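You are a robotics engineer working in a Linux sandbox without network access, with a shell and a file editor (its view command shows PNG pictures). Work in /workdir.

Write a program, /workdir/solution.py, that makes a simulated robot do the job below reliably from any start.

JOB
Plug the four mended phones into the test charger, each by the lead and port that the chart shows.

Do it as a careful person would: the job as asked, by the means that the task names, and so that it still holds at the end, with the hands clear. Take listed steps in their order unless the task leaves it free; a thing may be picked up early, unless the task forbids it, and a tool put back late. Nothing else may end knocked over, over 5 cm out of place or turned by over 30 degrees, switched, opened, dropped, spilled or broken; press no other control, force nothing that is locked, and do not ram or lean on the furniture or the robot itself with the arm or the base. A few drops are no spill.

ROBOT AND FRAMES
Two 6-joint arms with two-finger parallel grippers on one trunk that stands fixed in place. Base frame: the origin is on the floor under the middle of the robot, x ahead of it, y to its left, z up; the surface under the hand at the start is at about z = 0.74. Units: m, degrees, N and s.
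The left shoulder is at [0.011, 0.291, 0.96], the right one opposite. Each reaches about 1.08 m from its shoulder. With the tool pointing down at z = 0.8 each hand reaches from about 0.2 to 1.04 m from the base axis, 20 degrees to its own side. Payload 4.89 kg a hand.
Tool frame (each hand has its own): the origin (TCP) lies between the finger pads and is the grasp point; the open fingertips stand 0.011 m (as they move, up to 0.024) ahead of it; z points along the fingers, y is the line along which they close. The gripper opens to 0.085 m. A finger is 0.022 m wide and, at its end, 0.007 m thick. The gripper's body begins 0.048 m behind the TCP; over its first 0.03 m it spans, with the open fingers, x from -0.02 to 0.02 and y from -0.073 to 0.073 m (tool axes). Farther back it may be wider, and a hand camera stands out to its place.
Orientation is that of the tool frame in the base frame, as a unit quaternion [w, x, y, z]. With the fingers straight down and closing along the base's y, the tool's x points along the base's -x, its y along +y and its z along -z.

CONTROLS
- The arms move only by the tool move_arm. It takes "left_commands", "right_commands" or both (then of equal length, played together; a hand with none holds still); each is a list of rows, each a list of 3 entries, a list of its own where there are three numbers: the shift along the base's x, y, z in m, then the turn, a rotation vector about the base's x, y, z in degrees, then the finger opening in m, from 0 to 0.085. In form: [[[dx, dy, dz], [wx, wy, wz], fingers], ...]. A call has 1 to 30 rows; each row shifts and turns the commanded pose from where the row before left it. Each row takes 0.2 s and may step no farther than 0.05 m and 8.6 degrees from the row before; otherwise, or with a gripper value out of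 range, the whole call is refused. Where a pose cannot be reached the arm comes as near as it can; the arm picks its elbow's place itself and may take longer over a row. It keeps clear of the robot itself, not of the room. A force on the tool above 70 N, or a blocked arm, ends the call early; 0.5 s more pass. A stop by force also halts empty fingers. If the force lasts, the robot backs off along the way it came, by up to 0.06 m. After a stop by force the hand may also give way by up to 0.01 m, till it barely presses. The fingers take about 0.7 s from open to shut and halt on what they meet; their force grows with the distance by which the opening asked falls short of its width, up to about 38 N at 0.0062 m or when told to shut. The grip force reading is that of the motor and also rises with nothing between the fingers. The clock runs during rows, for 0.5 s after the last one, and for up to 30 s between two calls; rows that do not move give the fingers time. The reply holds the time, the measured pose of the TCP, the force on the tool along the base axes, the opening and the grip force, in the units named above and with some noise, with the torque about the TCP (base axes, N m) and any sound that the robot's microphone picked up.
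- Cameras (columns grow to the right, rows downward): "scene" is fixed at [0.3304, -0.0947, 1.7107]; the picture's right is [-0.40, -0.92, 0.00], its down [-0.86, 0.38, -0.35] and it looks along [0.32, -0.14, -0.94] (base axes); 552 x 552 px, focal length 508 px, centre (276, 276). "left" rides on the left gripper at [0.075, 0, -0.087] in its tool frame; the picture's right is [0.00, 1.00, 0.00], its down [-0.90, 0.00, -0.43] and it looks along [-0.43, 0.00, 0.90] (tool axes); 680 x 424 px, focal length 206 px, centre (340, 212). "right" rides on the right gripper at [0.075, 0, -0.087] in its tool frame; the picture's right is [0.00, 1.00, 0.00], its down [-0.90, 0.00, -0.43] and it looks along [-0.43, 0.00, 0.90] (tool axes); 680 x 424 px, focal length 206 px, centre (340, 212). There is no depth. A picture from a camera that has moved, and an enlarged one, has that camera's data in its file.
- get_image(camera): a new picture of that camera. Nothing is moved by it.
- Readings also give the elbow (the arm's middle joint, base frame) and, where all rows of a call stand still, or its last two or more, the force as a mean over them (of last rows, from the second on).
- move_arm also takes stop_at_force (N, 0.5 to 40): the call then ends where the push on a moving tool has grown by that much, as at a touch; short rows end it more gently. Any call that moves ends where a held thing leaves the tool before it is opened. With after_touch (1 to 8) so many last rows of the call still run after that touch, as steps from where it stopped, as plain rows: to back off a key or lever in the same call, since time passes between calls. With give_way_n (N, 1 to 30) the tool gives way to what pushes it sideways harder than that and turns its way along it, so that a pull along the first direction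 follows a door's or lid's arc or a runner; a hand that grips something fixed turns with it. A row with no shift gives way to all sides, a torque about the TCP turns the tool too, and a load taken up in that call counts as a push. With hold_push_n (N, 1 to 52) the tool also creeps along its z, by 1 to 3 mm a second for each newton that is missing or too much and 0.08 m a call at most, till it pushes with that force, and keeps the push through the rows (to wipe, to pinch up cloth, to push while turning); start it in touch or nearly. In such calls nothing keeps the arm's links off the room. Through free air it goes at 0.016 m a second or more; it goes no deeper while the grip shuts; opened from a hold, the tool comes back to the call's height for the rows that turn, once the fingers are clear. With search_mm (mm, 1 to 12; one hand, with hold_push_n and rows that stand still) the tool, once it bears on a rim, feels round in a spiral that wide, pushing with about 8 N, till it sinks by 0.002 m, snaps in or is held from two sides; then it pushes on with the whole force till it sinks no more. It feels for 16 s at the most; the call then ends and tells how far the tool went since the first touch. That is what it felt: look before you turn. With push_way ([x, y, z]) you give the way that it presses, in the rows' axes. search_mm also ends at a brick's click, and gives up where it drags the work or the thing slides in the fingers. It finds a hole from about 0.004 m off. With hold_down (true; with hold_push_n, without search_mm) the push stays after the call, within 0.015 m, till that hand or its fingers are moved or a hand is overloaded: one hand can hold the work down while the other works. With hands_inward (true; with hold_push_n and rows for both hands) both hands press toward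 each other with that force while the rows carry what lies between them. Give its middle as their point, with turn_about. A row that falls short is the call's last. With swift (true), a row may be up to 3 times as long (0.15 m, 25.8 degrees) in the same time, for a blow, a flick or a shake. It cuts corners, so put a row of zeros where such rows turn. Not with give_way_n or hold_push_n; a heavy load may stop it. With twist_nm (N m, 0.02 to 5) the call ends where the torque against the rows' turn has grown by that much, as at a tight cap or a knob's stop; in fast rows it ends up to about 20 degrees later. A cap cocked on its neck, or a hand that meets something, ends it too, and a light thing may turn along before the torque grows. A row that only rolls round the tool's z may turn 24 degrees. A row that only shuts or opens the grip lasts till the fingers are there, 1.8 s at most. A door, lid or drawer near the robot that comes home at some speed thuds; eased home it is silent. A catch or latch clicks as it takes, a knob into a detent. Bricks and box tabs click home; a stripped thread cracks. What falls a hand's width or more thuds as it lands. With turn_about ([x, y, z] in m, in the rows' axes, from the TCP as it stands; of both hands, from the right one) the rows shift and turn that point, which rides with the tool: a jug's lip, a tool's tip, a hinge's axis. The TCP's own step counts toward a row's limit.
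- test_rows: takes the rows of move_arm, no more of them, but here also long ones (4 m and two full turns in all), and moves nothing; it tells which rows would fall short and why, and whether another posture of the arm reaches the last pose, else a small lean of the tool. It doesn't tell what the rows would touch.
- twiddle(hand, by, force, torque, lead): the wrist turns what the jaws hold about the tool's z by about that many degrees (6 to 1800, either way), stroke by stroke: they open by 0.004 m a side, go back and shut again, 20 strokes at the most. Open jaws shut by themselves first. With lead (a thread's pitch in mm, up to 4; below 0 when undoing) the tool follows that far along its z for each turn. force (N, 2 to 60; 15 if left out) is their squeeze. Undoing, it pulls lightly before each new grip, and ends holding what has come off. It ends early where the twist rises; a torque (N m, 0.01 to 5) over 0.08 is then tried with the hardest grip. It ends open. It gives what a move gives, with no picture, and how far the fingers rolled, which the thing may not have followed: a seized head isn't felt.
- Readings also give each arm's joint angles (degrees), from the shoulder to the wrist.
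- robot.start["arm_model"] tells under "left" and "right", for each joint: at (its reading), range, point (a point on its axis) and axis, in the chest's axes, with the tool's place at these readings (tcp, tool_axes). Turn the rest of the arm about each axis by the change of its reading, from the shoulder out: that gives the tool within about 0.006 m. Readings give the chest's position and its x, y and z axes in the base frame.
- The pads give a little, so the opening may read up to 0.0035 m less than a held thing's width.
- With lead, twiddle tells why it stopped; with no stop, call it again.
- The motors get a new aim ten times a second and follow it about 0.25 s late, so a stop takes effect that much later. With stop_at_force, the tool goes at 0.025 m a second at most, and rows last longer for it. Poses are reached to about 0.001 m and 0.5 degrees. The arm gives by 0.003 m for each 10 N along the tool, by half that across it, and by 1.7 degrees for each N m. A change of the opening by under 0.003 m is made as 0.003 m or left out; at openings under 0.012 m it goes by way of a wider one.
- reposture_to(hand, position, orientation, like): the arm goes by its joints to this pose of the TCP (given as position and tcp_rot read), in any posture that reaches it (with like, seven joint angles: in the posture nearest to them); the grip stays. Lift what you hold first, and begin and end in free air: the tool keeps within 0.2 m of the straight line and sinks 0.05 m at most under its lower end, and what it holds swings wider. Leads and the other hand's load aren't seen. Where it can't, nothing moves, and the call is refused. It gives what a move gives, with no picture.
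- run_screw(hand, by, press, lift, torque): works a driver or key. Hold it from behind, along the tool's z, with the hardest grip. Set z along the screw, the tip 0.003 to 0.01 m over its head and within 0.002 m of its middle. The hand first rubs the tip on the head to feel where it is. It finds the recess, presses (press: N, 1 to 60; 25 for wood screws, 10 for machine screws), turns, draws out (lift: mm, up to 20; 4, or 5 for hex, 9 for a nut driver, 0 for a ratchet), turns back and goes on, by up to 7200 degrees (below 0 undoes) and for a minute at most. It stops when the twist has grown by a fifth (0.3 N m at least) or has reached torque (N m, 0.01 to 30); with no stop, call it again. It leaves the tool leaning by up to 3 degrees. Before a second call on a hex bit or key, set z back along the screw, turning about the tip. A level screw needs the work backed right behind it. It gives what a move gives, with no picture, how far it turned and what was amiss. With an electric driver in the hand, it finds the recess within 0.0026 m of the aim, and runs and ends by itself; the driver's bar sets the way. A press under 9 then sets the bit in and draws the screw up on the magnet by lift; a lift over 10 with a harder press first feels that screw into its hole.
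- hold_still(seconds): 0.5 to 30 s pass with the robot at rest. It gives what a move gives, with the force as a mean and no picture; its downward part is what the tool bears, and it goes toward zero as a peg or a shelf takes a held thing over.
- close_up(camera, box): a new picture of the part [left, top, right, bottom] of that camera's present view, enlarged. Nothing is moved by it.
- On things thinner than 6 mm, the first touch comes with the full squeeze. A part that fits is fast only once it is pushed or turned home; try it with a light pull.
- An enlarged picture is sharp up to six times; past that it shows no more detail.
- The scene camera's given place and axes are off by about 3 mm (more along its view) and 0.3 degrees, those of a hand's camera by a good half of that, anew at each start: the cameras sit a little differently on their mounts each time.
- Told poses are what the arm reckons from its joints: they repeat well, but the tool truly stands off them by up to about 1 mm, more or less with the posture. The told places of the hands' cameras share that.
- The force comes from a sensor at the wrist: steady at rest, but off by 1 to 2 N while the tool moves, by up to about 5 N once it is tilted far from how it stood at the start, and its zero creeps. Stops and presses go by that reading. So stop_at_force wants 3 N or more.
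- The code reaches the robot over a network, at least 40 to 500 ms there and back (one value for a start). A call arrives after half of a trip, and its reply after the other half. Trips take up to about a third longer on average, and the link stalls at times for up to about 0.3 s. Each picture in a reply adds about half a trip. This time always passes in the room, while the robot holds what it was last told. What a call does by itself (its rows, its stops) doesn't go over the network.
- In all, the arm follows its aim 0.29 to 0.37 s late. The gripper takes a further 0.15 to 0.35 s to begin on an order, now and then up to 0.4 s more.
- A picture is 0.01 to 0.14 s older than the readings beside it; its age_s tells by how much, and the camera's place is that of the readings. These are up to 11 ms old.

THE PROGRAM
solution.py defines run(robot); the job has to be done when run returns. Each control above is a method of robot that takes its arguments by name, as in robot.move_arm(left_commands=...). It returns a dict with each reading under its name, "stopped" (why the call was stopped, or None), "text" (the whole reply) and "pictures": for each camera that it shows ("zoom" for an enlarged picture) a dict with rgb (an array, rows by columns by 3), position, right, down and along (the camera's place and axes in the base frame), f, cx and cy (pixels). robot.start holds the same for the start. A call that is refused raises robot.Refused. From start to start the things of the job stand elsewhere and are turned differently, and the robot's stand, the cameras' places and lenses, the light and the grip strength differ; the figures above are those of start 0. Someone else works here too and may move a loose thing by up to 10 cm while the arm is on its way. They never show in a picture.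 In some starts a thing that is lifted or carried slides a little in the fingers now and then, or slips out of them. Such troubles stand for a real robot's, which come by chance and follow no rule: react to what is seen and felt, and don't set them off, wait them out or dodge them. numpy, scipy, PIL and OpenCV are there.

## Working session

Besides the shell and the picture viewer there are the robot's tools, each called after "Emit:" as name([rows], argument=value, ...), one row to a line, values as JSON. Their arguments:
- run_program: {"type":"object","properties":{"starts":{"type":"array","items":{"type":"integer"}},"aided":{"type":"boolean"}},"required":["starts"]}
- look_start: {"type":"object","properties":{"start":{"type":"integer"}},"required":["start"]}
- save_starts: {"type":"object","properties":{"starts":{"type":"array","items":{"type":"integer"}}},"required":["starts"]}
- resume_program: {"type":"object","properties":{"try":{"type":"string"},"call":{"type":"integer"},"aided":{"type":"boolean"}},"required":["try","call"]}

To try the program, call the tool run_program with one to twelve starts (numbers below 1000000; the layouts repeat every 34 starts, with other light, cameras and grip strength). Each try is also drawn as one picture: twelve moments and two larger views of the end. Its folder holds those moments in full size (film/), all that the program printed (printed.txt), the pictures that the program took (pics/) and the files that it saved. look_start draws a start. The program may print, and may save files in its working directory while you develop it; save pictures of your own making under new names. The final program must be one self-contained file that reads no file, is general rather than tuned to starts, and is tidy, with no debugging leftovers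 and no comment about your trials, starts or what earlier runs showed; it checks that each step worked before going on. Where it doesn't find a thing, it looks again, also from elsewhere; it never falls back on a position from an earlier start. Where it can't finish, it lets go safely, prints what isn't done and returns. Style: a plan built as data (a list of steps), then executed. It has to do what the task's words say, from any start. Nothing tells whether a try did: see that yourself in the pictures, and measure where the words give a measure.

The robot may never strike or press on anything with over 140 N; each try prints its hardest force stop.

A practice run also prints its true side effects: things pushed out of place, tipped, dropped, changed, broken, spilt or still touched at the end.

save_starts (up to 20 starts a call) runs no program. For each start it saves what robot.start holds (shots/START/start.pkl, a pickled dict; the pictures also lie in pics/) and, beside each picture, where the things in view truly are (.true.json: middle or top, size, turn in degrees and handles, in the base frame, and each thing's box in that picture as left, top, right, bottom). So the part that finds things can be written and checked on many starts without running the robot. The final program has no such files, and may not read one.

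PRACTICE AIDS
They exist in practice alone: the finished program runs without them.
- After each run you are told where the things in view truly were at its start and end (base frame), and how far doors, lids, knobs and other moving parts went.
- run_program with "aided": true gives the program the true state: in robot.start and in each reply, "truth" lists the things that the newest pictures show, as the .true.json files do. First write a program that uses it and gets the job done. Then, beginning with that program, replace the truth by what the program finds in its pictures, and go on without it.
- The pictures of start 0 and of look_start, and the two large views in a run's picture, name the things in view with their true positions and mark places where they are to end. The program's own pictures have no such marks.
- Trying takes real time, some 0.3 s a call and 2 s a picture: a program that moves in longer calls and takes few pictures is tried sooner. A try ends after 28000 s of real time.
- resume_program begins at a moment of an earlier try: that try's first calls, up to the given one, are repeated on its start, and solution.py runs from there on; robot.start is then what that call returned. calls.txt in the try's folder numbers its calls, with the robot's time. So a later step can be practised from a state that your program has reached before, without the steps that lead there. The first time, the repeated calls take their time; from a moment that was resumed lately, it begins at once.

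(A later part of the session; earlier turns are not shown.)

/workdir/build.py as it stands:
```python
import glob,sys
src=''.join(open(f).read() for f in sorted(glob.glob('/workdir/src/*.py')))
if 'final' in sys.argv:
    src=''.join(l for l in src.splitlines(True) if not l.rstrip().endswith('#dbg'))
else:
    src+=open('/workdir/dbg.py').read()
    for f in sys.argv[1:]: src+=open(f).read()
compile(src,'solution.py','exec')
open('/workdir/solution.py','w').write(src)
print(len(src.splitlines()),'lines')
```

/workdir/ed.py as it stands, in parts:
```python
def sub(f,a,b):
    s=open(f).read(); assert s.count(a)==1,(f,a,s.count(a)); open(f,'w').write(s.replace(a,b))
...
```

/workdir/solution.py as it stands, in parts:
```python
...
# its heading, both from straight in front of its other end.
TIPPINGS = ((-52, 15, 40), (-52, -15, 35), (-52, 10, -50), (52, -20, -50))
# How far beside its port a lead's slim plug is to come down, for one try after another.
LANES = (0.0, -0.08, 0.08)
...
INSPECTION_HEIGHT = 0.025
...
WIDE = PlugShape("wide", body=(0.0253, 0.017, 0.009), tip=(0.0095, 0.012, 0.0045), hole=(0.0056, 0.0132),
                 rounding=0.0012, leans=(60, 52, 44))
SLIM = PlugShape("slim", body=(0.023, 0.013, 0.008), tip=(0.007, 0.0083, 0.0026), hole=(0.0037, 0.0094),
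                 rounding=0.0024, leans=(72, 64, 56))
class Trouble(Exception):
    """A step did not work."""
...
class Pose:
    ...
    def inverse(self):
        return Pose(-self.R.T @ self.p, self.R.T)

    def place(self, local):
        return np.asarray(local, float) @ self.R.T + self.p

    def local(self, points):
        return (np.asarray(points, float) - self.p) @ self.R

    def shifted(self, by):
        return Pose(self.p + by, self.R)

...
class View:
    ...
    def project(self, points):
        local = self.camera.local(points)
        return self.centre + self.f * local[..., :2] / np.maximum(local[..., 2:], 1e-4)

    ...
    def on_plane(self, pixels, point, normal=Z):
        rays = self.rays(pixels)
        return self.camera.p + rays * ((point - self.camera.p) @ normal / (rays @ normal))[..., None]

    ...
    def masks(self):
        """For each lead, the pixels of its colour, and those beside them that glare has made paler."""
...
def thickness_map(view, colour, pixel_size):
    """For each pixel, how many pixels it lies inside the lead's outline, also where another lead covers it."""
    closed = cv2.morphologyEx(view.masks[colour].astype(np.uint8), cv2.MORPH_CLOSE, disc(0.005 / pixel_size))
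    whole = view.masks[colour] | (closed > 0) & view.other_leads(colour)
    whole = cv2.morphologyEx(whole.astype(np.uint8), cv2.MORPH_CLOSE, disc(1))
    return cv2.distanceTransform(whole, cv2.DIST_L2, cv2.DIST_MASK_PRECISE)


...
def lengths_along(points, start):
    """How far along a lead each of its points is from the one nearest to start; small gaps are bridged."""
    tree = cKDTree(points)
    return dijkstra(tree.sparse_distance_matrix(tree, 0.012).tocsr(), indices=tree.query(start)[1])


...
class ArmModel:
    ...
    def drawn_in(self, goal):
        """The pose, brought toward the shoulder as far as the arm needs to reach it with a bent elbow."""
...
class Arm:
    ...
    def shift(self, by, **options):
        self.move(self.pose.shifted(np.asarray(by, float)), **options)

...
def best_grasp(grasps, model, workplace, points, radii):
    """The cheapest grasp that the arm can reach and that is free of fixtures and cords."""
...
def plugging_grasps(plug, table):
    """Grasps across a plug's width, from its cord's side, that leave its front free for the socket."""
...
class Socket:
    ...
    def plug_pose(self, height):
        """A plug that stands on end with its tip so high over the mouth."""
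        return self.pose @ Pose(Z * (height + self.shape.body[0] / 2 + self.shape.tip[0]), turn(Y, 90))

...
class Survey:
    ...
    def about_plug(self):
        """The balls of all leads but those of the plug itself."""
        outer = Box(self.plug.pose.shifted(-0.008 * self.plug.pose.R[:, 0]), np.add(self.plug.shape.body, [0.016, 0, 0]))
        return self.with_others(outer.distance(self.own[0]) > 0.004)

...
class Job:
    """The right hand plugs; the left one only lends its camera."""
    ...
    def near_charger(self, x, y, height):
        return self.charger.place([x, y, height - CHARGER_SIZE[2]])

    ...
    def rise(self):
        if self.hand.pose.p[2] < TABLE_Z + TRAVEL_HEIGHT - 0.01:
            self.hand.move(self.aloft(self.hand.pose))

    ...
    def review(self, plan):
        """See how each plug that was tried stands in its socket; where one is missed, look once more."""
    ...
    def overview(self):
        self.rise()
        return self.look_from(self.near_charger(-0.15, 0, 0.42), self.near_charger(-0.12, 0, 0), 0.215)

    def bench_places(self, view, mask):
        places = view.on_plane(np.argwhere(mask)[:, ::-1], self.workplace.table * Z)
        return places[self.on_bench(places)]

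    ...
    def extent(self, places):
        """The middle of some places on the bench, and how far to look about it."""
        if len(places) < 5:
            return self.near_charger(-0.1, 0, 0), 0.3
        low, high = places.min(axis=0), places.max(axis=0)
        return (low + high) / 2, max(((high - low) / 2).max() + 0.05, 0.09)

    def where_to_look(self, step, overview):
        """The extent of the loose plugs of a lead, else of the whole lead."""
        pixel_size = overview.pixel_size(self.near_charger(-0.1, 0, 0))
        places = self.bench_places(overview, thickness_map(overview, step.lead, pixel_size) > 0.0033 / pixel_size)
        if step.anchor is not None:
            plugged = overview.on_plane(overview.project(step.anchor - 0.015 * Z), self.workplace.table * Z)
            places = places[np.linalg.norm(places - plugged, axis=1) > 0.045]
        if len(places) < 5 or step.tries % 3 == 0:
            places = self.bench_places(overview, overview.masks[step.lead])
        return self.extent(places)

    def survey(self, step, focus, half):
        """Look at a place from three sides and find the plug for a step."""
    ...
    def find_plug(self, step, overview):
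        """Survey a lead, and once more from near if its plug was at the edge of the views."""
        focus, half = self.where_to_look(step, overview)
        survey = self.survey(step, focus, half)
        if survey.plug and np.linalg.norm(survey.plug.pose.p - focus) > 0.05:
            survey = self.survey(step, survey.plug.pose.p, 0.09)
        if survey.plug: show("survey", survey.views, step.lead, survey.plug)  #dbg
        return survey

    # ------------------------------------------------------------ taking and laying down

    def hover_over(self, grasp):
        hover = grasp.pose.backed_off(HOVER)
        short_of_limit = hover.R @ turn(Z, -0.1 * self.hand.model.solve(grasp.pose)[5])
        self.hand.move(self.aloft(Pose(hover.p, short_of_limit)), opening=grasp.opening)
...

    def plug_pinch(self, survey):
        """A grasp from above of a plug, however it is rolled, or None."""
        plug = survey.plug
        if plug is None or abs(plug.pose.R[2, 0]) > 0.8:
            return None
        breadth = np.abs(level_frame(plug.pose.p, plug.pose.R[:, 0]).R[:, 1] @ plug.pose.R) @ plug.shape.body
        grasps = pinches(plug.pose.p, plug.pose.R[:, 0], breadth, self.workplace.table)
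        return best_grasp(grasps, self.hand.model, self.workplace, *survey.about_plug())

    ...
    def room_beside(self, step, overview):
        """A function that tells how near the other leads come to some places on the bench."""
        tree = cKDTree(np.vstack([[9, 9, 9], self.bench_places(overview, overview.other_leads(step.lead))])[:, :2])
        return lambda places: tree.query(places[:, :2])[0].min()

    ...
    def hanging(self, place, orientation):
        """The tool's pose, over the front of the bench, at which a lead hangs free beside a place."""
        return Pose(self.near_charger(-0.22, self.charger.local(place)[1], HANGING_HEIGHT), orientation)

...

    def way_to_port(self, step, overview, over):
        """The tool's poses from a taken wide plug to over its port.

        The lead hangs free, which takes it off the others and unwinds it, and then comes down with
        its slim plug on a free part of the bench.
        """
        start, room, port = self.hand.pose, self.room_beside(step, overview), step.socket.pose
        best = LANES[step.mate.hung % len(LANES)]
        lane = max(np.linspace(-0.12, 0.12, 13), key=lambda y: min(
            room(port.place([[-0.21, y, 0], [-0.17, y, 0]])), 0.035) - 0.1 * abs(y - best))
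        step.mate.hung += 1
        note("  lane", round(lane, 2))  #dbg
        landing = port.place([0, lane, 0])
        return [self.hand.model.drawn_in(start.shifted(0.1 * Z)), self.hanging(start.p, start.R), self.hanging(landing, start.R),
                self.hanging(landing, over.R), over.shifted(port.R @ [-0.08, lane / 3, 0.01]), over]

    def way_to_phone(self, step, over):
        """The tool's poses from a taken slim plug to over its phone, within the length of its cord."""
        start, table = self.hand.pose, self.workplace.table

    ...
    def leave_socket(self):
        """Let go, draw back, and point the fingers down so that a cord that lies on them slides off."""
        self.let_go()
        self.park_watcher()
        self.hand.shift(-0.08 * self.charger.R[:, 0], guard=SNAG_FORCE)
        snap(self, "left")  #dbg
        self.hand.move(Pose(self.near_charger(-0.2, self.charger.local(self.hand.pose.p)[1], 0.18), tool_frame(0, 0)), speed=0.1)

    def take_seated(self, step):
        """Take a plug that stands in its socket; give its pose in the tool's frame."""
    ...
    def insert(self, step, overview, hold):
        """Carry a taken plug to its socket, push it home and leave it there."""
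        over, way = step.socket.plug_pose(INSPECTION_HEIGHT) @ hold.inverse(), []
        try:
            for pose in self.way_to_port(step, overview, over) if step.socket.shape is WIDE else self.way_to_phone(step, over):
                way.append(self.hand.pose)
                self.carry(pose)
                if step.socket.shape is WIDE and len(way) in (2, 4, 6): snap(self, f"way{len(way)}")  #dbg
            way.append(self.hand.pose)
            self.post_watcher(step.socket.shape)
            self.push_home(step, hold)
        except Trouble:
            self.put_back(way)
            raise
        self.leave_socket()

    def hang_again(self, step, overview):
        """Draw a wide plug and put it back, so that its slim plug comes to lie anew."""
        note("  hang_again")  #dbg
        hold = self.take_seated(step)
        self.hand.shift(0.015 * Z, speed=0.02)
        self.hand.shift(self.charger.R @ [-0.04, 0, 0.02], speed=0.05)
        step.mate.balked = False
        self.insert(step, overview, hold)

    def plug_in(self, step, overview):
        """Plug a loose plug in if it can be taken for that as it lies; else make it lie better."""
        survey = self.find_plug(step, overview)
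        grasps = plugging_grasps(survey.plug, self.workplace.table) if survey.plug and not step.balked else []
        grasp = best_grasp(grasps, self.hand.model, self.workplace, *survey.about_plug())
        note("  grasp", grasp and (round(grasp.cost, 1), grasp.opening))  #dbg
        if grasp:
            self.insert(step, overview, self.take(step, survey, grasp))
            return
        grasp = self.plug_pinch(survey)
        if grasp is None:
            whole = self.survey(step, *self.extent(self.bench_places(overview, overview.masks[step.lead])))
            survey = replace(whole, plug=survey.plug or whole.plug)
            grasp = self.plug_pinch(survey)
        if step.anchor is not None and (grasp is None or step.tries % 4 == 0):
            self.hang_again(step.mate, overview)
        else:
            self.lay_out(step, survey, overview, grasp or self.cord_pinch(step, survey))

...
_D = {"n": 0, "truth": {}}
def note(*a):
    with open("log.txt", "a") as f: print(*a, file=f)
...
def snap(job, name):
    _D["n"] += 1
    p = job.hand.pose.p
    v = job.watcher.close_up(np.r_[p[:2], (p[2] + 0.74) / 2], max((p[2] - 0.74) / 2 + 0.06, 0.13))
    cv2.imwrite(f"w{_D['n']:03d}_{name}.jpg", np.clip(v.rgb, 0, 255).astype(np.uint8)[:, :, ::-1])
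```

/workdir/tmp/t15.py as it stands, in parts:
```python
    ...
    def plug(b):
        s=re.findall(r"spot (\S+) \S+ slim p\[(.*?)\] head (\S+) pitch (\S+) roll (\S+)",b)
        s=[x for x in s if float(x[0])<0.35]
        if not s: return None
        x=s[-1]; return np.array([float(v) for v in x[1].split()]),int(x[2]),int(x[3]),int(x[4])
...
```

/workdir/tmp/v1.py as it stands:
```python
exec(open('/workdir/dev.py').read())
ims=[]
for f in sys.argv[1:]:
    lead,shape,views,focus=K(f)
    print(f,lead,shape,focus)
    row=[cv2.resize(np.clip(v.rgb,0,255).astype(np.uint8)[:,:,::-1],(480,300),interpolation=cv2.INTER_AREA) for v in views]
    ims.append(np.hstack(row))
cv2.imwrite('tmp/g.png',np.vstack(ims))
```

View /workdir/tmp/g1.png

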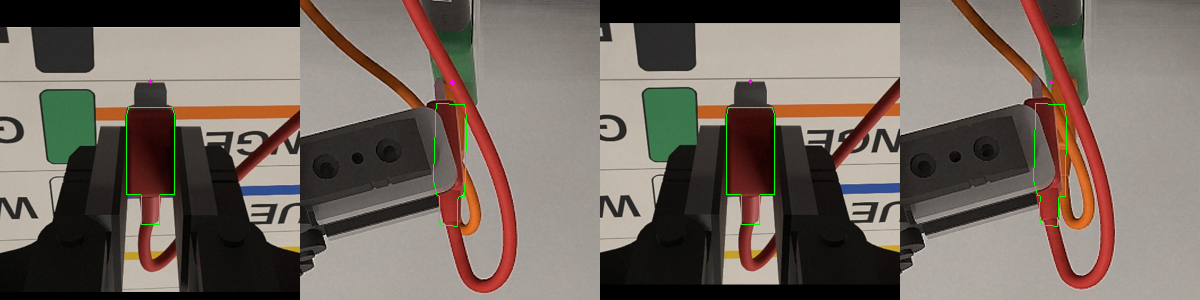

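```bash
cd /workdir && cp -r src tmp/src_031 && cat ed.py && python3 - <<'E'
from ed import *
sub(A,'TIPPINGS = ((-52, 15, 40), (-52, -15, 35), (-52, 10, -50), (52, -20, -50))','TIPPINGS = ((-52, 15, 40), (-52, 10, -50), (-52, -15, 35), (52, -20, -50))')
sub(A,"# How far beside its port a lead's slim plug is to come down, for one try after another.","# How far beside the socket a lead's free end is to come down, for one try after another.")
sub(G,'''    def where_to_look(self, step, overview):
        """The extent of the loose plugs of a lead, else of the whole lead."""
        pixel_size = overview.pixel_size(self.near_charger(-0.1, 0, 0))
        places = self.bench_places(overview, thickness_map(overview, step.lead, pixel_size) > 0.0033 / pixel_size)
        if step.anchor is not None:
            plugged = overview.on_plane(overview.project(step.anchor - 0.015 * Z), self.workplace.table * Z)
            places = places[np.linalg.norm(places - plugged, axis=1) > 0.045]
        if len(places) < 5 or step.tries % 3 == 0:
            places = self.bench_places(overview, overview.masks[step.lead])
        return self.extent(places)
''','''    def lying_places(self, step, overview, mask):
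        """Where some pixels of a lead lie; of one that is plugged in, only those in front of the charger."""
        places = self.bench_places(overview, mask)
        return places if step.anchor is None else places[self.charger.local(places)[:, 0] < -0.035]

    def where_to_look(self, step, overview):
        """The extent of the loose plugs of a lead, else of all of it that lies on the bench."""
        pixel_size = overview.pixel_size(self.near_charger(-0.1, 0, 0))
        places = self.lying_places(step, overview, thickness_map(overview, step.lead, pixel_size) > 0.0033 / pixel_size)
        if len(places) < 5 or step.tries % 3 == 0:
            places = self.lying_places(step, overview, overview.masks[step.lead])
        return self.extent(places)
''')
sub(G,'''    def plug_pinch(self, survey):''','''    def plugging_grasp(self, step, survey):
        """A grasp in which a plug can go straight to its socket, or None."""
        if survey.plug is None or step.balked:
            return None
        grasps = plugging_grasps(survey.plug, self.workplace.table)
        return best_grasp(grasps, self.hand.model, self.workplace, *survey.about_plug())

    def plug_pinch(self, survey):''')
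sub(G,'''        if survey.plug:
            end = survey.plug.pose.p
        elif len(points) > 10 and step.tries > 1:
            lengths = lengths_along(points, points[np.argmin(radii)])
            end = points[np.argmax(np.where(np.isfinite(lengths), lengths, 0))]
        else:
            raise Trouble("its plug is not to be seen")
''','''        if len(points) < 10 or (survey.plug is None and step.tries == 1):
            raise Trouble("the lead is not to be seen")
        if survey.plug:
            end = survey.plug.pose.p
        else:
            lengths = lengths_along(points, points[np.argmin(radii)])
            end = points[np.argmax(np.where(np.isfinite(lengths), lengths, 0))]
''')
sub(G,'''        grasps = plugging_grasps(survey.plug, self.workplace.table) if survey.plug and not step.balked else []
        grasp = best_grasp(grasps, self.hand.model, self.workplace, *survey.about_plug())
''','''        grasp = self.plugging_grasp(step, survey)
''')
sub(G,'''            whole = self.survey(step, *self.extent(self.bench_places(overview, overview.masks[step.lead])))
''','''            whole = self.survey(step, *self.extent(self.lying_places(step, overview, overview.masks[step.lead])))
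''')
sub(G,'''    def way_to_port(self, step, overview, over):
        """The tool's poses from a taken wide plug to over its port.

        The lead hangs free, which takes it off the others and unwinds it, and then comes down with
        its slim plug on a free part of the bench.
        """
        start, room, port = self.hand.pose, self.room_beside(step, overview), step.socket.pose
        best = LANES[step.mate.hung % len(LANES)]
        lane = max(np.linspace(-0.12, 0.12, 13), key=lambda y: min(
            room(port.place([[-0.21, y, 0], [-0.17, y, 0]])), 0.035) - 0.1 * abs(y - best))
        step.mate.hung += 1
        note("  lane", round(lane, 2))  #dbg
        landing = port.place([0, lane, 0])
        return [self.hand.model.drawn_in(start.shifted(0.1 * Z)), self.hanging(start.p, start.R), self.hanging(landing, start.R),
                self.hanging(landing, over.R), over.shifted(port.R @ [-0.08, lane / 3, 0.01]), over]

    def way_to_phone(self, step, over):
        """The tool's poses from a taken slim plug to over its phone, within the length of its cord."""
''','''    def way_of_first_plug(self, step, overview, over):
        """The tool's poses from a taken plug of a loose lead to over its socket.

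        The lead hangs free, which takes it off the others and unwinds it, and then comes down with
        its other plug on a free part of the bench.
        """
        start, room, mouth = self.hand.pose, self.room_beside(step, overview), step.socket.pose
        best = LANES[step.hung % len(LANES)]
        lane = max(np.linspace(-0.12, 0.12, 13), key=lambda y: min(
            room(mouth.place([[-0.21, y, 0], [-0.17, y, 0]])), 0.035) - 0.1 * abs(y - best))
        step.hung += 1
        note("  lane", round(lane, 2))  #dbg
        landing = mouth.place([0, lane, 0])
        return [self.hand.model.drawn_in(start.shifted(0.1 * Z)), self.hanging(start.p, start.R), self.hanging(landing, start.R),
                self.hanging(landing, over.R), over.shifted(mouth.R @ [-0.08, lane / 3, 0.01]), over]

    def way_of_second_plug(self, step, over):
        """The tool's poses from a taken plug to over its socket, within its cord's reach from the seated one."""
''')
sub(G,'''        over, way = step.socket.plug_pose(INSPECTION_HEIGHT) @ hold.inverse(), []
        try:
            for pose in self.way_to_port(step, overview, over) if step.socket.shape is WIDE else self.way_to_phone(step, over):
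''','''        over, way = step.socket.plug_pose(INSPECTION_HEIGHT) @ hold.inverse(), []
        poses = self.way_of_first_plug(step, overview, over) if step.anchor is None else self.way_of_second_plug(step, over)
        try:
            for pose in poses:
''')
sub(G,'"""Draw a wide plug and put it back, so that its slim plug comes to lie anew."""','"""Draw a seated plug and put it back, so that the other end of its lead comes to lie anew."""')
sub(G,'''                if step.socket.shape is WIDE and len(way) in (2, 4, 6): snap(self, f"way{len(way)}")  #dbg
''','')
E
cat > tmp/exp_hang.py <<'E'

_plug_in = Job.plug_in
def plug_in(self, step, overview):
    if step.socket.shape is SLIM and step.tries == 1 and step.lead in ("red", "yellow"):
        return self.hang_again(step.mate, overview)
    _plug_in(self, step, overview)
    if step.socket.shape is SLIM and step.lead in ("blue", "orange") and not _D.get(step.lead):
        _D[step.lead] = 1
        self.review([step, step.mate])
        if step.done and step.mate.done:
            note("EXP pop wide")
            self.rise()
            self.take_seated(step.mate)
            self.hand.shift(0.015 * Z, speed=0.02)
            self.hand.shift(self.charger.R @ ([-0.06, 0, 0.0] if step.lead == "blue" else [-0.03, 0, 0]), speed=0.05)
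            self.leave_socket()
Job.plug_in = plug_in
E
python3 build.py tmp/exp_hang.py; python3 - <<'E'
import numpy as np, runpy
g=runpy.run_path('/workdir/solution.py')
from scipy.spatial import cKDTree
found=np.zeros((0,4))
found = found[cKDTree(found[:, :3]).query_ball_point(found[:, :3], 0.0028, return_length=True) > 3]
found = found[np.argsort(-found[:, 3])]
found = found[np.unique(np.round(found[:, :3] / 0.0015), axis=0, return_index=True)[1]]
print(found.shape, g['with_tips'](found[:,:3],found[:,3]))
E
```

```text
def sub(f,a,b):
    s=open(f).read(); assert s.count(a)==1,(f,a,s.count(a)); open(f,'w').write(s.replace(a,b))
def between(f,a,b,new):
    s=open(f).read(); i=s.index(a); j=s.index(b,i); open(f,'w').write(s[:i]+new+s[j:])
A='src/a_head.py'; B='src/b_view.py'; C='src/c_fixture.py'; D='src/d_leads.py'; E='src/e_arm.py'; F='src/f_grasp.py'; G='src/g_job.py'
1702 lines
(0, 4) (array([], shape=(0, 3), dtype=float64), array([], dtype=float64))
```

Emit:
run_program(starts=[27,28], aided=true)

```text
start 27: the program crashed; ended at 1966 s after 795 calls; force stops 0; side effects: charge yellow lead is still touched; picture: runs/032_start27/film.png
truly, at the start (base frame, m): yellow lead middle [0.676, -0.171, 0.743]; wide yellow plug middle [0.755, -0.106, 0.744], turned -63.0 degrees; slim yellow plug middle [0.774, -0.148, 0.744], turned -65.0 degrees; blue lead middle [0.649, -0.259, 0.744]; wide blue plug middle [0.736, -0.221, 0.744], turned -86.0 degrees; slim blue plug middle [0.753, -0.257, 0.744], turned -73.0 degrees; orange lead middle [0.601, -0.41, 0.742]; wide orange plug middle [0.68, -0.345, 0.744], turned -65.0 degrees; slim orange plug middle [0.701, -0.391, 0.744], turned -65.0 degrees; red lead middle [0.692, 0.037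, 0.742]; wide red plug middle [0.794, 0.019, 0.744], turned -117.0 degrees; slim red plug middle [0.771, -0.025, 0.744], turned -117.0 degrees; bridge contact middle [0.656, 0.121, 0.755], turned -90.0 degrees; minus contact middle [0.656, 0.169, 0.755], turned -90.0 degrees; plus contact middle [0.722, 0.121, 0.755], turned -90.0 degrees; bridge contact middle [0.722, 0.169, 0.755], turned -90.0 degrees
truly, at the end (base frame, m): yellow lead middle [0.611, -0.15, 0.76]; wide yellow plug middle [0.742, -0.157, 0.756], turned 73.0 degrees; slim yellow plug middle [0.59, -0.128, 0.747], turned -170.0 degrees; blue lead middle [0.882, -0.062, 0.845]; wide blue plug middle [0.826, -0.143, 0.788], turned 91.0 degrees; slim blue plug middle [0.903, -0.042, 0.899], turned 91.0 degrees; orange lead middle [0.863, -0.238, 0.855]; wide orange plug middle [0.826, -0.187, 0.789], turned 90.0 degrees; slim orange plug middle [0.903, -0.288, 0.899], turned -89.0 degrees; red lead middle [0.865, -0.201, 0.847]; wide red plug middle [0.826, -0.231, 0.788], turned 90.0 degrees; slim red plug middle [0.903, -0.206, 0.899], turned 91.0 degrees; pink phone middle [0.903, -0.124, 0.816], turned -90.0 degrees; black phone middle [0.903, -0.206, 0.816], turned -90.0 degrees; white phone middle [0.903, -0.042, 0.816], turned -90.0 degrees; green phone middle [0.903, -0.288, 0.816], turned -90.0 degrees
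the plug does not go in
Traceback (most recent call last):
  File "solution.py", line 1608, in run
    job.carry_out(plan)
    ~~~~~~~~~~~~~^^^^^^
  File "solution.py", line 1596, in carry_out
    self.plug_in(step, overview) if step.gap is None else self.press_again(step)
    ~~~~~~~~~~~~^^^^^^^^^^^^^^^^
  File "solution.py", line 1691, in plug_in
    _plug_in(self, step, overview)
    ~~~~~~~~^^^^^^^^^^^^^^^^^^^^^^
  File "solution.py", line 1571, in plug_in
    self.lay_out(step, survey, overview, grasp or self.cord_pinch(step, survey))
    ~~~~~~~~~~~~^^^^^^^^^^^^^^^^^^^^^^^^^^^^^^^^^^^^^^^^^^^^^^^^^^^^^^^^^^^^^^^^
  File "solution.py", line 1406, in lay_out
    self.carry(self.hand.model.drawn_in(pose))
    ~~~~~~~~~~^^^^^^^^^^^^^^^^^^^^^^^^^^^^^^^^
  File "solution.py", line 1266, in carry
    self.hand.move(pose, speed=0.12, guard=SNAG_FORCE)
    ~~~~~~~~~~~~~~^^^^^^^^^^^^^^^^^^^^^^^^^^^^^^^^^^^^
  File "solution.py", line 756, in move
    stopped = self.play(steps + [STILL], **({"stop_at_force": guard} if guard else {}))
  File "solution.py", line 725, in play
    self.reading = self.robot.move_arm(**{f"{self.side}_commands": rows[first:first + 30]}, **options)
                   ~~~~~~~~~~~~~~~~~~~^^^^^^^^^^^^^^^^^^^^^^^^^^^^^^^^^^^^^^^^^^^^^^^^^^^^^^^^^^^^^^^^
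  File "solution.py", line 1676, in call
    if _time.time() - s._t0 > s.CAP: raise RuntimeError("watchdog: real time is up")
                                     ^^^^^^^^^^^^^^^^^^^^^^^^^^^^^^^^^^^^^^^^^^^^^^^
RuntimeError: watchdog: real time is up

start 28: the program ran to its end; ended at 1350 s after 534 calls; force stops 0; side effects: none; picture: runs/032_start28/film.png
truly, at the start (base frame, m): yellow lead middle [0.561, -0.186, 0.742]; wide yellow plug middle [0.661, -0.208, 0.744], turned -117.0 degrees; slim yellow plug middle [0.638, -0.252, 0.744], turned -117.0 degrees; blue lead middle [0.541, -0.374, 0.742]; wide blue plug middle [0.629, -0.324, 0.744], turned -75.0 degrees; slim blue plug middle [0.642, -0.372, 0.744], turned -75.0 degrees; orange lead middle [0.614, -0.42, 0.744]; wide orange plug middle [0.717, -0.426, 0.744], turned -111.0 degrees; slim orange plug middle [0.7, -0.473, 0.744], turned -111.0 degrees; red lead middle [0.671, -0.049, 0.742]; wide red plug middle [0.778, -0.049, 0.744], turned -120.0 degrees; slim red plug middle [0.752, -0.092, 0.744], turned -120.0 degrees; bridge contact middle [0.556, 0.021, 0.755], turned -90.0 degrees; minus contact middle [0.556, 0.069, 0.755], turned -90.0 degrees; plus contact middle [0.622, 0.021, 0.755], turned -90.0 degrees; bridge contact middle [0.622, 0.069, 0.755], turned -90.0 degrees
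truly, at the end (base frame, m): yellow lead middle [0.785, -0.173, 0.855]; wide yellow plug middle [0.726, -0.199, 0.789], turned 90.0 degrees; slim yellow plug middle [0.803, -0.224, 0.899], turned 89.0 degrees; blue lead middle [0.758, -0.197, 0.87]; wide blue plug middle [0.726, -0.243, 0.788], turned -89.0 degrees; slim blue plug middle [0.803, -0.142, 0.899], turned 89.0 degrees; orange lead middle [0.776, -0.302, 0.88]; wide orange plug middle [0.726, -0.287, 0.789], turned 90.0 degrees; slim orange plug middle [0.803, -0.388, 0.899], turned 91.0 degrees; red lead middle [0.762, -0.299, 0.853]; wide red plug middle [0.726, -0.331, 0.789], turned 90.0 degrees; slim red plug middle [0.803, -0.306, 0.899], turned 90.0 degrees; black phone middle [0.803, -0.306, 0.816], turned -90.0 degrees; green phone middle [0.803, -0.388, 0.816], turned -90.0 degrees; pink phone middle [0.803, -0.224, 0.816], turned -90.0 degrees; white phone middle [0.803, -0.142, 0.816], turned -90.0 degrees
```

```bash
cd /workdir; for s in 27 28; do echo "=== $s"; grep -E "STEP|EXP|TROUBLE|lay_out|lane|hang_again|arm |short|early|grasp|push|closed" runs/032_start$s/log.txt | cut -c1-130; done
```

```text
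=== 27
STEP the orange lead into port 3 0 (70.4, 4, 49)
  grasp (np.float64(0.7), 0.029)
  closed 0.0168 [ 0.3  0.3 -0.9]
  lane 0.1
  push 20 [10.   0.2 -0.4] snap 0.0173
STEP the orange lead into the green phone 0 (205.1, 15, 94)
  grasp (np.float64(1.2), 0.025)
  closed 0.0132 [1.2 0.3 0.6]
  push 20 [3.1 0.1 0.6] None 0.0132
  push 34 [7.4 0.1 0.1] snap 0.0132
EXP pop wide
  closed 0.0168 [ 0.1 -0.1 -0.2]
  arm pop None
STEP the orange lead into port 3 1 (333.0, 19, 154)
  grasp None
  hang_again
  closed 0.0132 [ 0.2 -0.9 -0.3]
  arm pop None
  lane -0.04
  push 20 [ 0.7 -0.2 -0.9] None 0.0127
  push 20 [ 1.1 -0.3 -1.5] None 0.0127
  push 20 [ 1.1 -0.5  0.1] None 0.0127
  push 20 [ 1.3 -0.8 -2.4] None 0.0127
  push 20 [ 5.9 -0.9  2.1] None 0.0127
  push 34 [ 9.6 -0.7  0.3] None 0.0127
  push 20 [ 1.1 -0.1  0.1] None 0.0127
  push 20 [1.5 0.6 0.5] None 0.0127
  push 34 [15.5  0.  -1.7] None 0.0127
  TROUBLE the plug does not go in
  arm thud None
STEP the orange lead into port 3 2 (529.2, 31, 240)
  grasp None
  lay_out 0.034 3.5
  closed 0.0029 [0.3 0.3 2. ]
STEP the orange lead into port 3 3 (638.9, 46, 283)
  grasp (np.float64(0.0), 0.029)
  closed 0.0168 [ 0.  -0.4  0.7]
  lane -0.08
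  push 20 [9.9 0.5 0.3] snap 0.0168
STEP the orange lead into the green phone 1 (772.1, 52, 332)
  grasp None
  hang_again
  closed 0.0168 [-0.6  0.3  0.4]
  arm pop None
  lane 0.1
  push 20 [ 9.9  0.4 -0. ] snap 0.0168
STEP the orange lead into the green phone 2 (893.1, 56, 382)
  grasp None
  hang_again
  closed 0.0168 [ 0.3 -0.1 -0.5]
  arm pop None
  lane 0.1
  push 20 [10.   0.1 -0.5] snap 0.0168
STEP the orange lead into the green phone 3 (1015.0, 61, 432)
  grasp (np.float64(5.6), 0.025)
  closed 0.0137 [ 0.7 -0.3 -1.9]
  push 20 [ 2.9 -0.1 -0.9] None 0.0132
  push 34 [10.9 -0.6 -0.2] snap 0.0127
STEP the red lead into port 4 0 (1105.6, 65, 471)
  grasp (np.float64(1.1), 0.029)
  closed 0.0173 [-0.8  0.5 -0.7]
  lane -0.12
  push 20 [ 9.8  0.1 -0.4] snap 0.0168
STEP the red lead into the black phone 0 (1245.1, 73, 516)
  hang_again
  closed 0.0168 [0.4 0.  0.8]
  arm pop None
  lane -0.12
  push 20 [ 9.8 -0.1 -0.8] snap 0.0168
STEP the red lead into the black phone 1 (1348.8, 74, 554)
  grasp (np.float64(0.2), 0.025)
  closed 0.0127 [-0.4 -0.2 -0.6]
  push 20 [ 6.8  0.2 -0.5] snap 0.0127
STEP the blue lead into port 2 0 (1434.0, 78, 593)
  grasp (np.float64(0.7), 0.029)
  closed 0.0168 [-1.1 -0.6  0.9]
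  lane 0.04
  push 20 [ 9.9  0.1 -0.6] snap 0.0173
STEP the blue lead into the white phone 0 (1550.9, 83, 633)
  grasp None
  hang_again
  closed 0.0173 [-0.5 -0.1  0.5]
  arm pop None
  lane -0.08
  push 20 [10.   0.1 -0.4] snap 0.0168
STEP the blue lead into the white phone 1 (1682.8, 88, 691)
  grasp (np.float64(0.0), 0.025)
  closed 0.0127 [ 1.9  1.  -0.6]
  push 20 [ 7.2  0.1 -1. ] snap 0.0127
STEP the yellow lead into port 1 0 (1769.9, 90, 730)
  grasp None
  lay_out 0.106 10.8
  closed 0.0029 [0.2 0.1 0.1]
  arm thud None
STEP the yellow lead into port 1 1 (1883.8, 104, 773)
  grasp None
  lay_out 0.058 6.3
  closed 0.0024 [0.5 0.4 0.5]
=== 28
STEP the yellow lead into port 1 0 (78.2, 5, 49)
  grasp (np.float64(0.9), 0.029)
  closed 0.0167 [ 0.1  0.1 -1. ]
  lane 0.0
  push 20 [9.9 0.3 0.4] snap 0.0173
STEP the yellow lead into the pink phone 0 (197.2, 12, 88)
  hang_again
  closed 0.0167 [-0.4 -0.3  0.6]
  arm pop None
  lane -0.08
  push 20 [10.   0.2  0. ] snap 0.0167
STEP the yellow lead into the pink phone 1 (303.9, 14, 126)
  grasp (np.float64(0.8), 0.025)
  closed 0.0133 [ 1.5 -0.5 -0.8]
  push 20 [ 7.3  0.1 -0. ] snap 0.0129
STEP the orange lead into port 3 0 (393.8, 17, 164)
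  grasp (np.float64(0.7), 0.029)
  closed 0.0173 [-0.4  0.6 -0.9]
  lane 0.0
  push 20 [10.3  0.2 -0.1] snap 0.0173
STEP the orange lead into the green phone 0 (516.8, 24, 203)
  grasp None
  lay_out 0.0 0.0
  closed 0.0082 [0.3 0.1 0.7]
STEP the orange lead into the green phone 1 (584.8, 28, 239)
  grasp (np.float64(0.6), 0.025)
  closed 0.0129 [ 0.4  0.2 -0.7]
  push 20 [ 7.5 -0.2 -0.6] snap 0.0129
STEP the blue lead into port 2 0 (675.8, 31, 278)
  grasp (np.float64(0.9), 0.029)
  closed 0.0173 [ 0.1  0.4 -0.6]
  lane 0.0
  push 20 [10.2  0.5 -0.4] snap 0.0173
STEP the blue lead into the white phone 0 (797.6, 37, 318)
  grasp (np.float64(0.0), 0.025)
  closed 0.0129 [ 1.1 -0.8  0.3]
  push 20 [ 6.9  0.3 -0.5] snap 0.0129
EXP pop wide
  closed 0.0167 [-0.9  0.2 -0.3]
  arm pop None
STEP the blue lead into port 2 1 (926.6, 41, 377)
  grasp (np.float64(1.3), 0.023)
  closed 0.0173 [ 1.1 -0.3 -0.1]
  push 20 [10.   0.1 -0.3] snap 0.0173
STEP the red lead into port 4 0 (1014.4, 45, 415)
  grasp (np.float64(1.0), 0.029)
  closed 0.0173 [-0.2  0.  -0.7]
  lane 0.0
  push 20 [10.   0.3 -0.4] snap 0.0167
STEP the red lead into the black phone 0 (1157.2, 53, 460)
  hang_again
  closed 0.0167 [-0.1 -0.  -0.4]
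  arm pop None
  lane -0.08
  push 20 [ 9.8  0.3 -0.4] snap 0.0167
STEP the red lead into the black phone 1 (1265.1, 55, 498)
  grasp (np.float64(0.1), 0.025)
  closed 0.0129 [ 1.1 -0.1  0.5]
  push 20 [ 7.3  0.2 -0.6] snap 0.0129
```

```bash
cd /workdir && sed -n '/STEP the orange lead into port 3 1/,$p' runs/032_start27/log.txt | grep -E "STEP|kept|spot|inspect|tilt|lane|grasp" | cut -c1-150 | head -120; uptime; nproc
```

```text
STEP the orange lead into port 3 1 (333.0, 19, 154)
  kept 15 survey
  spot 0.09 0.34 wide p[ 0.7894 -0.2302  0.7611] head -113 pitch -48 roll 68 | wide orange plug err [-0.8  0.2  0.3]
  spot 0.09 0.32 wide p[ 0.7894 -0.2301  0.7612] head -113 pitch -47 roll 68 | wide orange plug err [-0.8  0.3  0.4]
  grasp None
  kept 17 survey
  spot 0.1 0.37 wide p[ 0.7895 -0.2303  0.7608] head -113 pitch -48 roll 68 | wide orange plug err [-0.8  0.1  0.1]
  spot 0.11 0.32 wide p[ 0.7895 -0.2303  0.7608] head -113 pitch -48 roll 68 | wide orange plug err [-0.8  0.1  0.1]
  lane -0.04
  kept 18 inspect
  tilt [-0.1 -2.   0. ]
  inspect [0.07 0.49] [-0.6  0.2  3.9] [-0.1  0.  -0. ]  slim orange plug err [1.6 0.1 1.2]
  kept 20 inspect
  tilt [ -0.  -15.3  -0. ]
  inspect [0.07 0.58] [-2.1 -0.  -0.4] [ -0.  -15.3  -0. ]  slim orange plug err [-0.9  0.2  0.3]
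  kept 22 inspect
  tilt [ 0.  -5.5  0. ]
  inspect [0.07 0.59] [-0.  -0.   0.3] [ 0.  -0.1  0. ]  slim orange plug err [-0.   0.2  1. ]
STEP the orange lead into port 3 2 (529.2, 31, 240)
  kept 24 survey
  spot 0.07 0.25 wide p[ 0.7248 -0.1584  0.7488] head 7 pitch -0 roll 36 | wide orange plug err [-0.2 -0.3 -0.2]
  spot 0.18 0.19 wide p[ 0.8172 -0.1225  0.7819] head -150 pitch -0 roll -37 | slim orange plug err [-0.7 -1.  -0.1]
  spot 0.36 0.43 wide p[ 0.8248 -0.118   0.7813] head -150 pitch -0 roll -68 | slim orange plug err [ 6.9  3.5 -0.7]
  kept 25 survey
  spot 0.06 0.28 wide p[ 0.7249 -0.1582  0.7492] head 6 pitch -0 roll 37 | wide orange plug err [-0.1 -0.1  0.2]
  spot 0.28 0.34 wide p[ 0.8175 -0.1225  0.7799] head -16 pitch -52 roll 35 | slim orange plug err [ 1.1 -0.6 -2.9]
  grasp None
  kept 27 survey
  spot 0.07 0.24 wide p[ 0.7248 -0.1584  0.7488] head 7 pitch -0 roll 36 | wide orange plug err [-0.2 -0.3 -0.2]
  spot 0.18 0.19 wide p[ 0.8173 -0.1226  0.7817] head -150 pitch -0 roll -37 | slim orange plug err [-0.6 -1.1 -0.3]
  spot 0.33 0.33 wide p[ 0.8223 -0.1195  0.7813] head -150 pitch -0 roll -68 | slim orange plug err [ 4.4  2.  -0.7]
STEP the orange lead into port 3 3 (638.9, 46, 283)
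  kept 28 survey
  spot 0.08 0.34 wide p[ 0.7026 -0.0854  0.7516] head -0 pitch -29 roll -1 | wide orange plug err [ 0.5 -0.4  0.2]
  spot 0.27 0.1 wide p[ 0.6097 -0.0622  0.7467] head -4 pitch 0 roll -33 | slim orange plug err [ 0.7 -1.2  2.7]
  kept 29 survey
  spot 0.07 0.34 wide p[ 0.7025 -0.0855  0.7517] head -0 pitch -29 roll 0 | wide orange plug err [ 0.3 -0.5  0.2]
  grasp (np.float64(0.0), 0.029)
  lane -0.08
  kept 32 inspect
  tilt [-0.2  1.3  0. ]
  inspect [0.06 0.17] [0.1 0.2 0.4] [-0.2  0.1 -0. ]  wide orange plug err [ 0.1 -0.4 -0.4]
STEP the orange lead into the green phone 1 (772.1, 52, 332)
  kept 35 survey
  spot 0.1 1.0 slim p[ 0.7264 -0.2482  0.7476] head 110 pitch -1 roll -35 | slim orange plug err [-0.4  0.1 -0.3]
  grasp None
  kept 37 survey
  spot 0.1 1.0 slim p[ 0.7264 -0.2482  0.7477] head 110 pitch -1 roll -35 | slim orange plug err [-0.3  0.1 -0.3]
  lane 0.1
  kept 38 inspect
  tilt [-0.1  0.1 -0. ]
  inspect [0.06 0.21] [0.5 0.2 1. ] [-0.1  0.   0. ]  wide orange plug err [-0.2 -0.2 -0. ]
STEP the orange lead into the green phone 2 (893.1, 56, 382)
  kept 41 survey
  spot 0.13 1.0 slim p[ 0.7192 -0.1396  0.748 ] head 156 pitch -0 roll 56 | slim orange plug err [-1.1  0.1 -0. ]
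  spot 0.66 1.0 slim p[ 0.829  -0.1899  0.7837] head -23 pitch -63 roll 34 | wide orange plug err [ 2.6 -2.8 -3.6]
  grasp None
  kept 43 survey
  spot 0.12 1.0 slim p[ 0.7193 -0.1394  0.748 ] head 156 pitch 0 roll 55 | slim orange plug err [-1.   0.3 -0. ]
  lane 0.1
  kept 44 inspect
  tilt [-0.  -0.4 -0. ]
  inspect [0.11 0.23] [-0.4  0.2 -0.4] [-0.1 -0.   0. ]  wide orange plug err [-0.7  0.6  0.2]
STEP the orange lead into the green phone 3 (1015.0, 61, 432)
  kept 47 survey
  spot 0.09 1.0 slim p[ 0.7161 -0.1463  0.7457] head -139 pitch 5 roll 0 | slim orange plug err [-0.3  0.2  0.7]
  grasp (np.float64(5.6), 0.025)
  kept 50 inspect
  tilt [-0.8 -0.6  0. ]
  inspect [0.13 0.32] [-0.2 -0.2  0.3] [-0.8 -0.   0. ]  slim orange plug err [ 0.2 -0.1  0.3]
STEP the red lead into port 4 0 (1105.6, 65, 471)
  kept 53 survey
  spot 0.08 0.32 wide p[0.7926 0.0197 0.7453] head -26 pitch 0 roll -3 | wide red plug err [-0.5  0.2  1.3]
  spot 0.28 0.08 wide p[ 0.7695 -0.0262  0.7473] head -28 pitch -0 roll -38 | slim red plug err [-0.6 -1.7  3.3]
  kept 54 survey
  spot 0.08 0.33 wide p[0.7926 0.0194 0.7448] head -27 pitch 0 roll -3 | wide red plug err [-0.5 -0.1  0.8]
  spot 0.27 0.09 wide p[ 0.7702 -0.0252  0.7461] head -27 pitch -0 roll 90 | slim red plug err [ 0.1 -0.7  2.1]
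  grasp (np.float64(1.1), 0.029)
  lane -0.12
  kept 57 inspect
  tilt [-0.3 -0.  -0. ]
  inspect [0.07 0.09] [-0.2 -0.  -0.1] [-0.3 -0.  -0. ]  wide red plug err [-0.8  0.1  0.4]
STEP the red lead into the black phone 0 (1245.1, 73, 516)
  lane -0.12
  kept 60 inspect
  tilt [0.1 0.1 0. ]
  inspect [0.1  0.17] [ 1.3 -0.1 -0.9] [0.1 0.  0. ]  wide red plug err [-0.8 -0.5 -0.2]
STEP the red lead into the black phone 1 (1348.8, 74, 554)
  kept 63 survey
  spot 0.08 1.0 slim p[ 0.6884 -0.3244  0.7449] head -145 pitch 0 roll 2 | slim red plug err [0.  0.1 0.9]
  grasp (np.float64(0.2), 0.025)
  kept 66 inspect
  tilt [-0.  -0.3  0. ]
  inspect [0.05 0.31] [-0.9  0.2  0.5] [-0.  0. -0.]  slim red plug err [-0.7  0.3  1.1]
STEP the blue lead into port 2 0 (1434.0, 78, 593)
  kept 69 survey
  spot 0.07 0.33 wide p[ 0.7343 -0.2202  0.7449] head 5 pitch -0 roll -0 | wide blue plug err [ 0.3 -0.1  0.9]
  spot 0.27 0.08 wide p[ 0.7525 -0.257   0.7452] head 15 pitch -0 roll 15 | slim blue plug err [0.4 0.3 1.2]
  grasp (np.float64(0.7), 0.029)
  lane 0.04
  kept 72 inspect
  tilt [-0.2  1.3 -0. ]
  inspect [0.06 0.11] [ 0.9 -0.  -1. ] [-0.1  0.1  0. ]  wide blue plug err [-0.5  0.6  0. ]
STEP the blue lead into the white phone 0 (1550.9, 83, 633)
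  kept 75 survey
  spot 0.09 1.0 slim p[ 0.6811 -0.1001  0.7502] head -175 pitch -6 roll 23 | slim blue plug err [-0.2 -0.1  1.3]
  grasp None
  kept 77 survey
  spot 0.07 1.0 slim p[ 0.6808 -0.1003  0.7502] head -175 pitch -6 roll 23 | slim blue plug err [-0.4 -0.2  1.2]
  lane -0.08
  kept 78 inspect
  tilt [0.  1.5 0. ]
  inspect [0.04 0.13] [0.5 0.  0.4] [0.1 0.1 0. ]  wide blue plug err [-0.1  0.1 -0.4]
STEP the blue lead into the white phone 1 (1682.8, 88, 691)
  kept 81 survey
  spot 0.08 1.0 slim p[ 0.7006 -0.1912  0.7456] head -140 pitch -4 roll 2 | slim blue plug err [-0.9  0.3  0.6]
  grasp (np.float64(0.0), 0.025)
  kept 84 inspect
  tilt [-0.   1.6  0. ]
  inspect [0.13 0.39] [-0.6  0.4  0.2] [-0.   0.1  0. ]  slim blue plug err [-0.3  0.9  0.8]
 11:57:23 up 14:50,  0 users,  load average: 0.06, 0.04, 0.00
2
```

```bash
cd /workdir && r=runs/032_start27; python3 tmp/v1.py $r/k037_survey.pkl $r/k043_survey.pkl $r/k077_survey.pkl $(ls $r/k*_survey.pkl | tail -3 | head -1) ; sed -n '/STEP the yellow lead into port 1 0/,$p' $r/log.txt | cut -c1-150
```

```text
runs/032_start27/k037_survey.pkl orange slim [ 0.7539 -0.2618  0.7409]
runs/032_start27/k043_survey.pkl orange slim [ 0.7493 -0.1775  0.7409]
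runs/032_start27/k077_survey.pkl blue slim [ 0.7295 -0.0834  0.7409]
runs/032_start27/k090_survey.pkl yellow wide [ 0.7692 -0.1637  0.7409]
STEP the yellow lead into port 1 0 (1769.9, 90, 730)
  kept 87 survey
  spot 0.2 0.39 wide p[ 0.7269 -0.1095  0.7449] head -11 pitch 1 roll 0 | wide yellow plug err [-0.1 -0.7  0.9]
  spot 0.32 0.23 wide p[ 0.7356 -0.1359  0.7466] head -44 pitch -0 roll -20 | slim yellow plug err [-0.7  0.4  1.6]
  spot 0.32 0.46 wide p[ 0.7233 -0.1127  0.7497] head -25 pitch 17 roll -10 | wide yellow plug err [-3.9 -4.1  6. ]
  kept 88 survey
  spot 0.21 0.43 wide p[ 0.7274 -0.1091  0.7451] head -10 pitch -0 roll -4 | wide yellow plug err [ 0.4 -0.3  1.1]
  spot 0.35 0.21 wide p[ 0.7358 -0.135   0.7468] head -44 pitch -0 roll 22 | slim yellow plug err [-0.5  1.3  1.8]
  spot 0.36 0.41 wide p[ 0.7208 -0.1132  0.7461] head 135 pitch 3 roll 5 | wide yellow plug err [-7.9 -3.5  2.1]
  grasp None
  kept 90 survey
  spot 0.29 0.5 wide p[ 0.7258 -0.1101  0.7467] head -14 pitch 6 roll -3 | wide yellow plug err [-1.3 -1.3  2.8]
  spot 0.34 0.32 wide p[ 0.7334 -0.1302  0.7454] head 117 pitch -0 roll 5 | slim yellow plug err [-4.1  7.7  0.4]
  spot 0.33 0.4 wide p[ 0.7209 -0.1133  0.7461] head 134 pitch 3 roll 3 | wide yellow plug err [-7.8 -3.6  2.1]
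  lay_out 0.106 10.8
  closed 0.0029 [0.2 0.1 0.1]
  lay_pose [-0.13   0.06  -0.036] 0 0
  arm thud None
review ['the yellow lead into port 1']
review ['the yellow lead into port 1']
  covered yellow 0
STEP the yellow lead into port 1 1 (1883.8, 104, 773)
  kept 91 survey
  spot 0.3 0.27 wide p[ 0.7381 -0.1494  0.7507] head -85 pitch -8 roll -82 | wide yellow plug err [-0.8 -2.4  1.6]
  spot 0.26 0.16 wide p[ 0.7251 -0.1131  0.7488] head 112 pitch -0 roll 88 | slim yellow plug err [-0.2 -0.2 -2.2]
  grasp None
  kept 92 survey
  spot 0.28 0.32 wide p[ 0.738  -0.1495  0.7514] head -85 pitch -4 roll -83 | wide yellow plug err [-1.  -2.5  2.3]
  spot 0.24 0.19 wide p[ 0.7255 -0.1136  0.7491] head 112 pitch -0 roll 85 | slim yellow plug err [ 0.1 -0.7 -1.9]
  spot 0.28 0.37 wide p[ 0.7383 -0.1522  0.7505] head 91 pitch 1 roll 82 | wide yellow plug err [-0.7 -3.2  1.5]
  lay_out 0.058 6.3
  closed 0.0024 [0.5 0.4 0.5]
  lay_pose [-0.128  0.02  -0.036] 0 0
```

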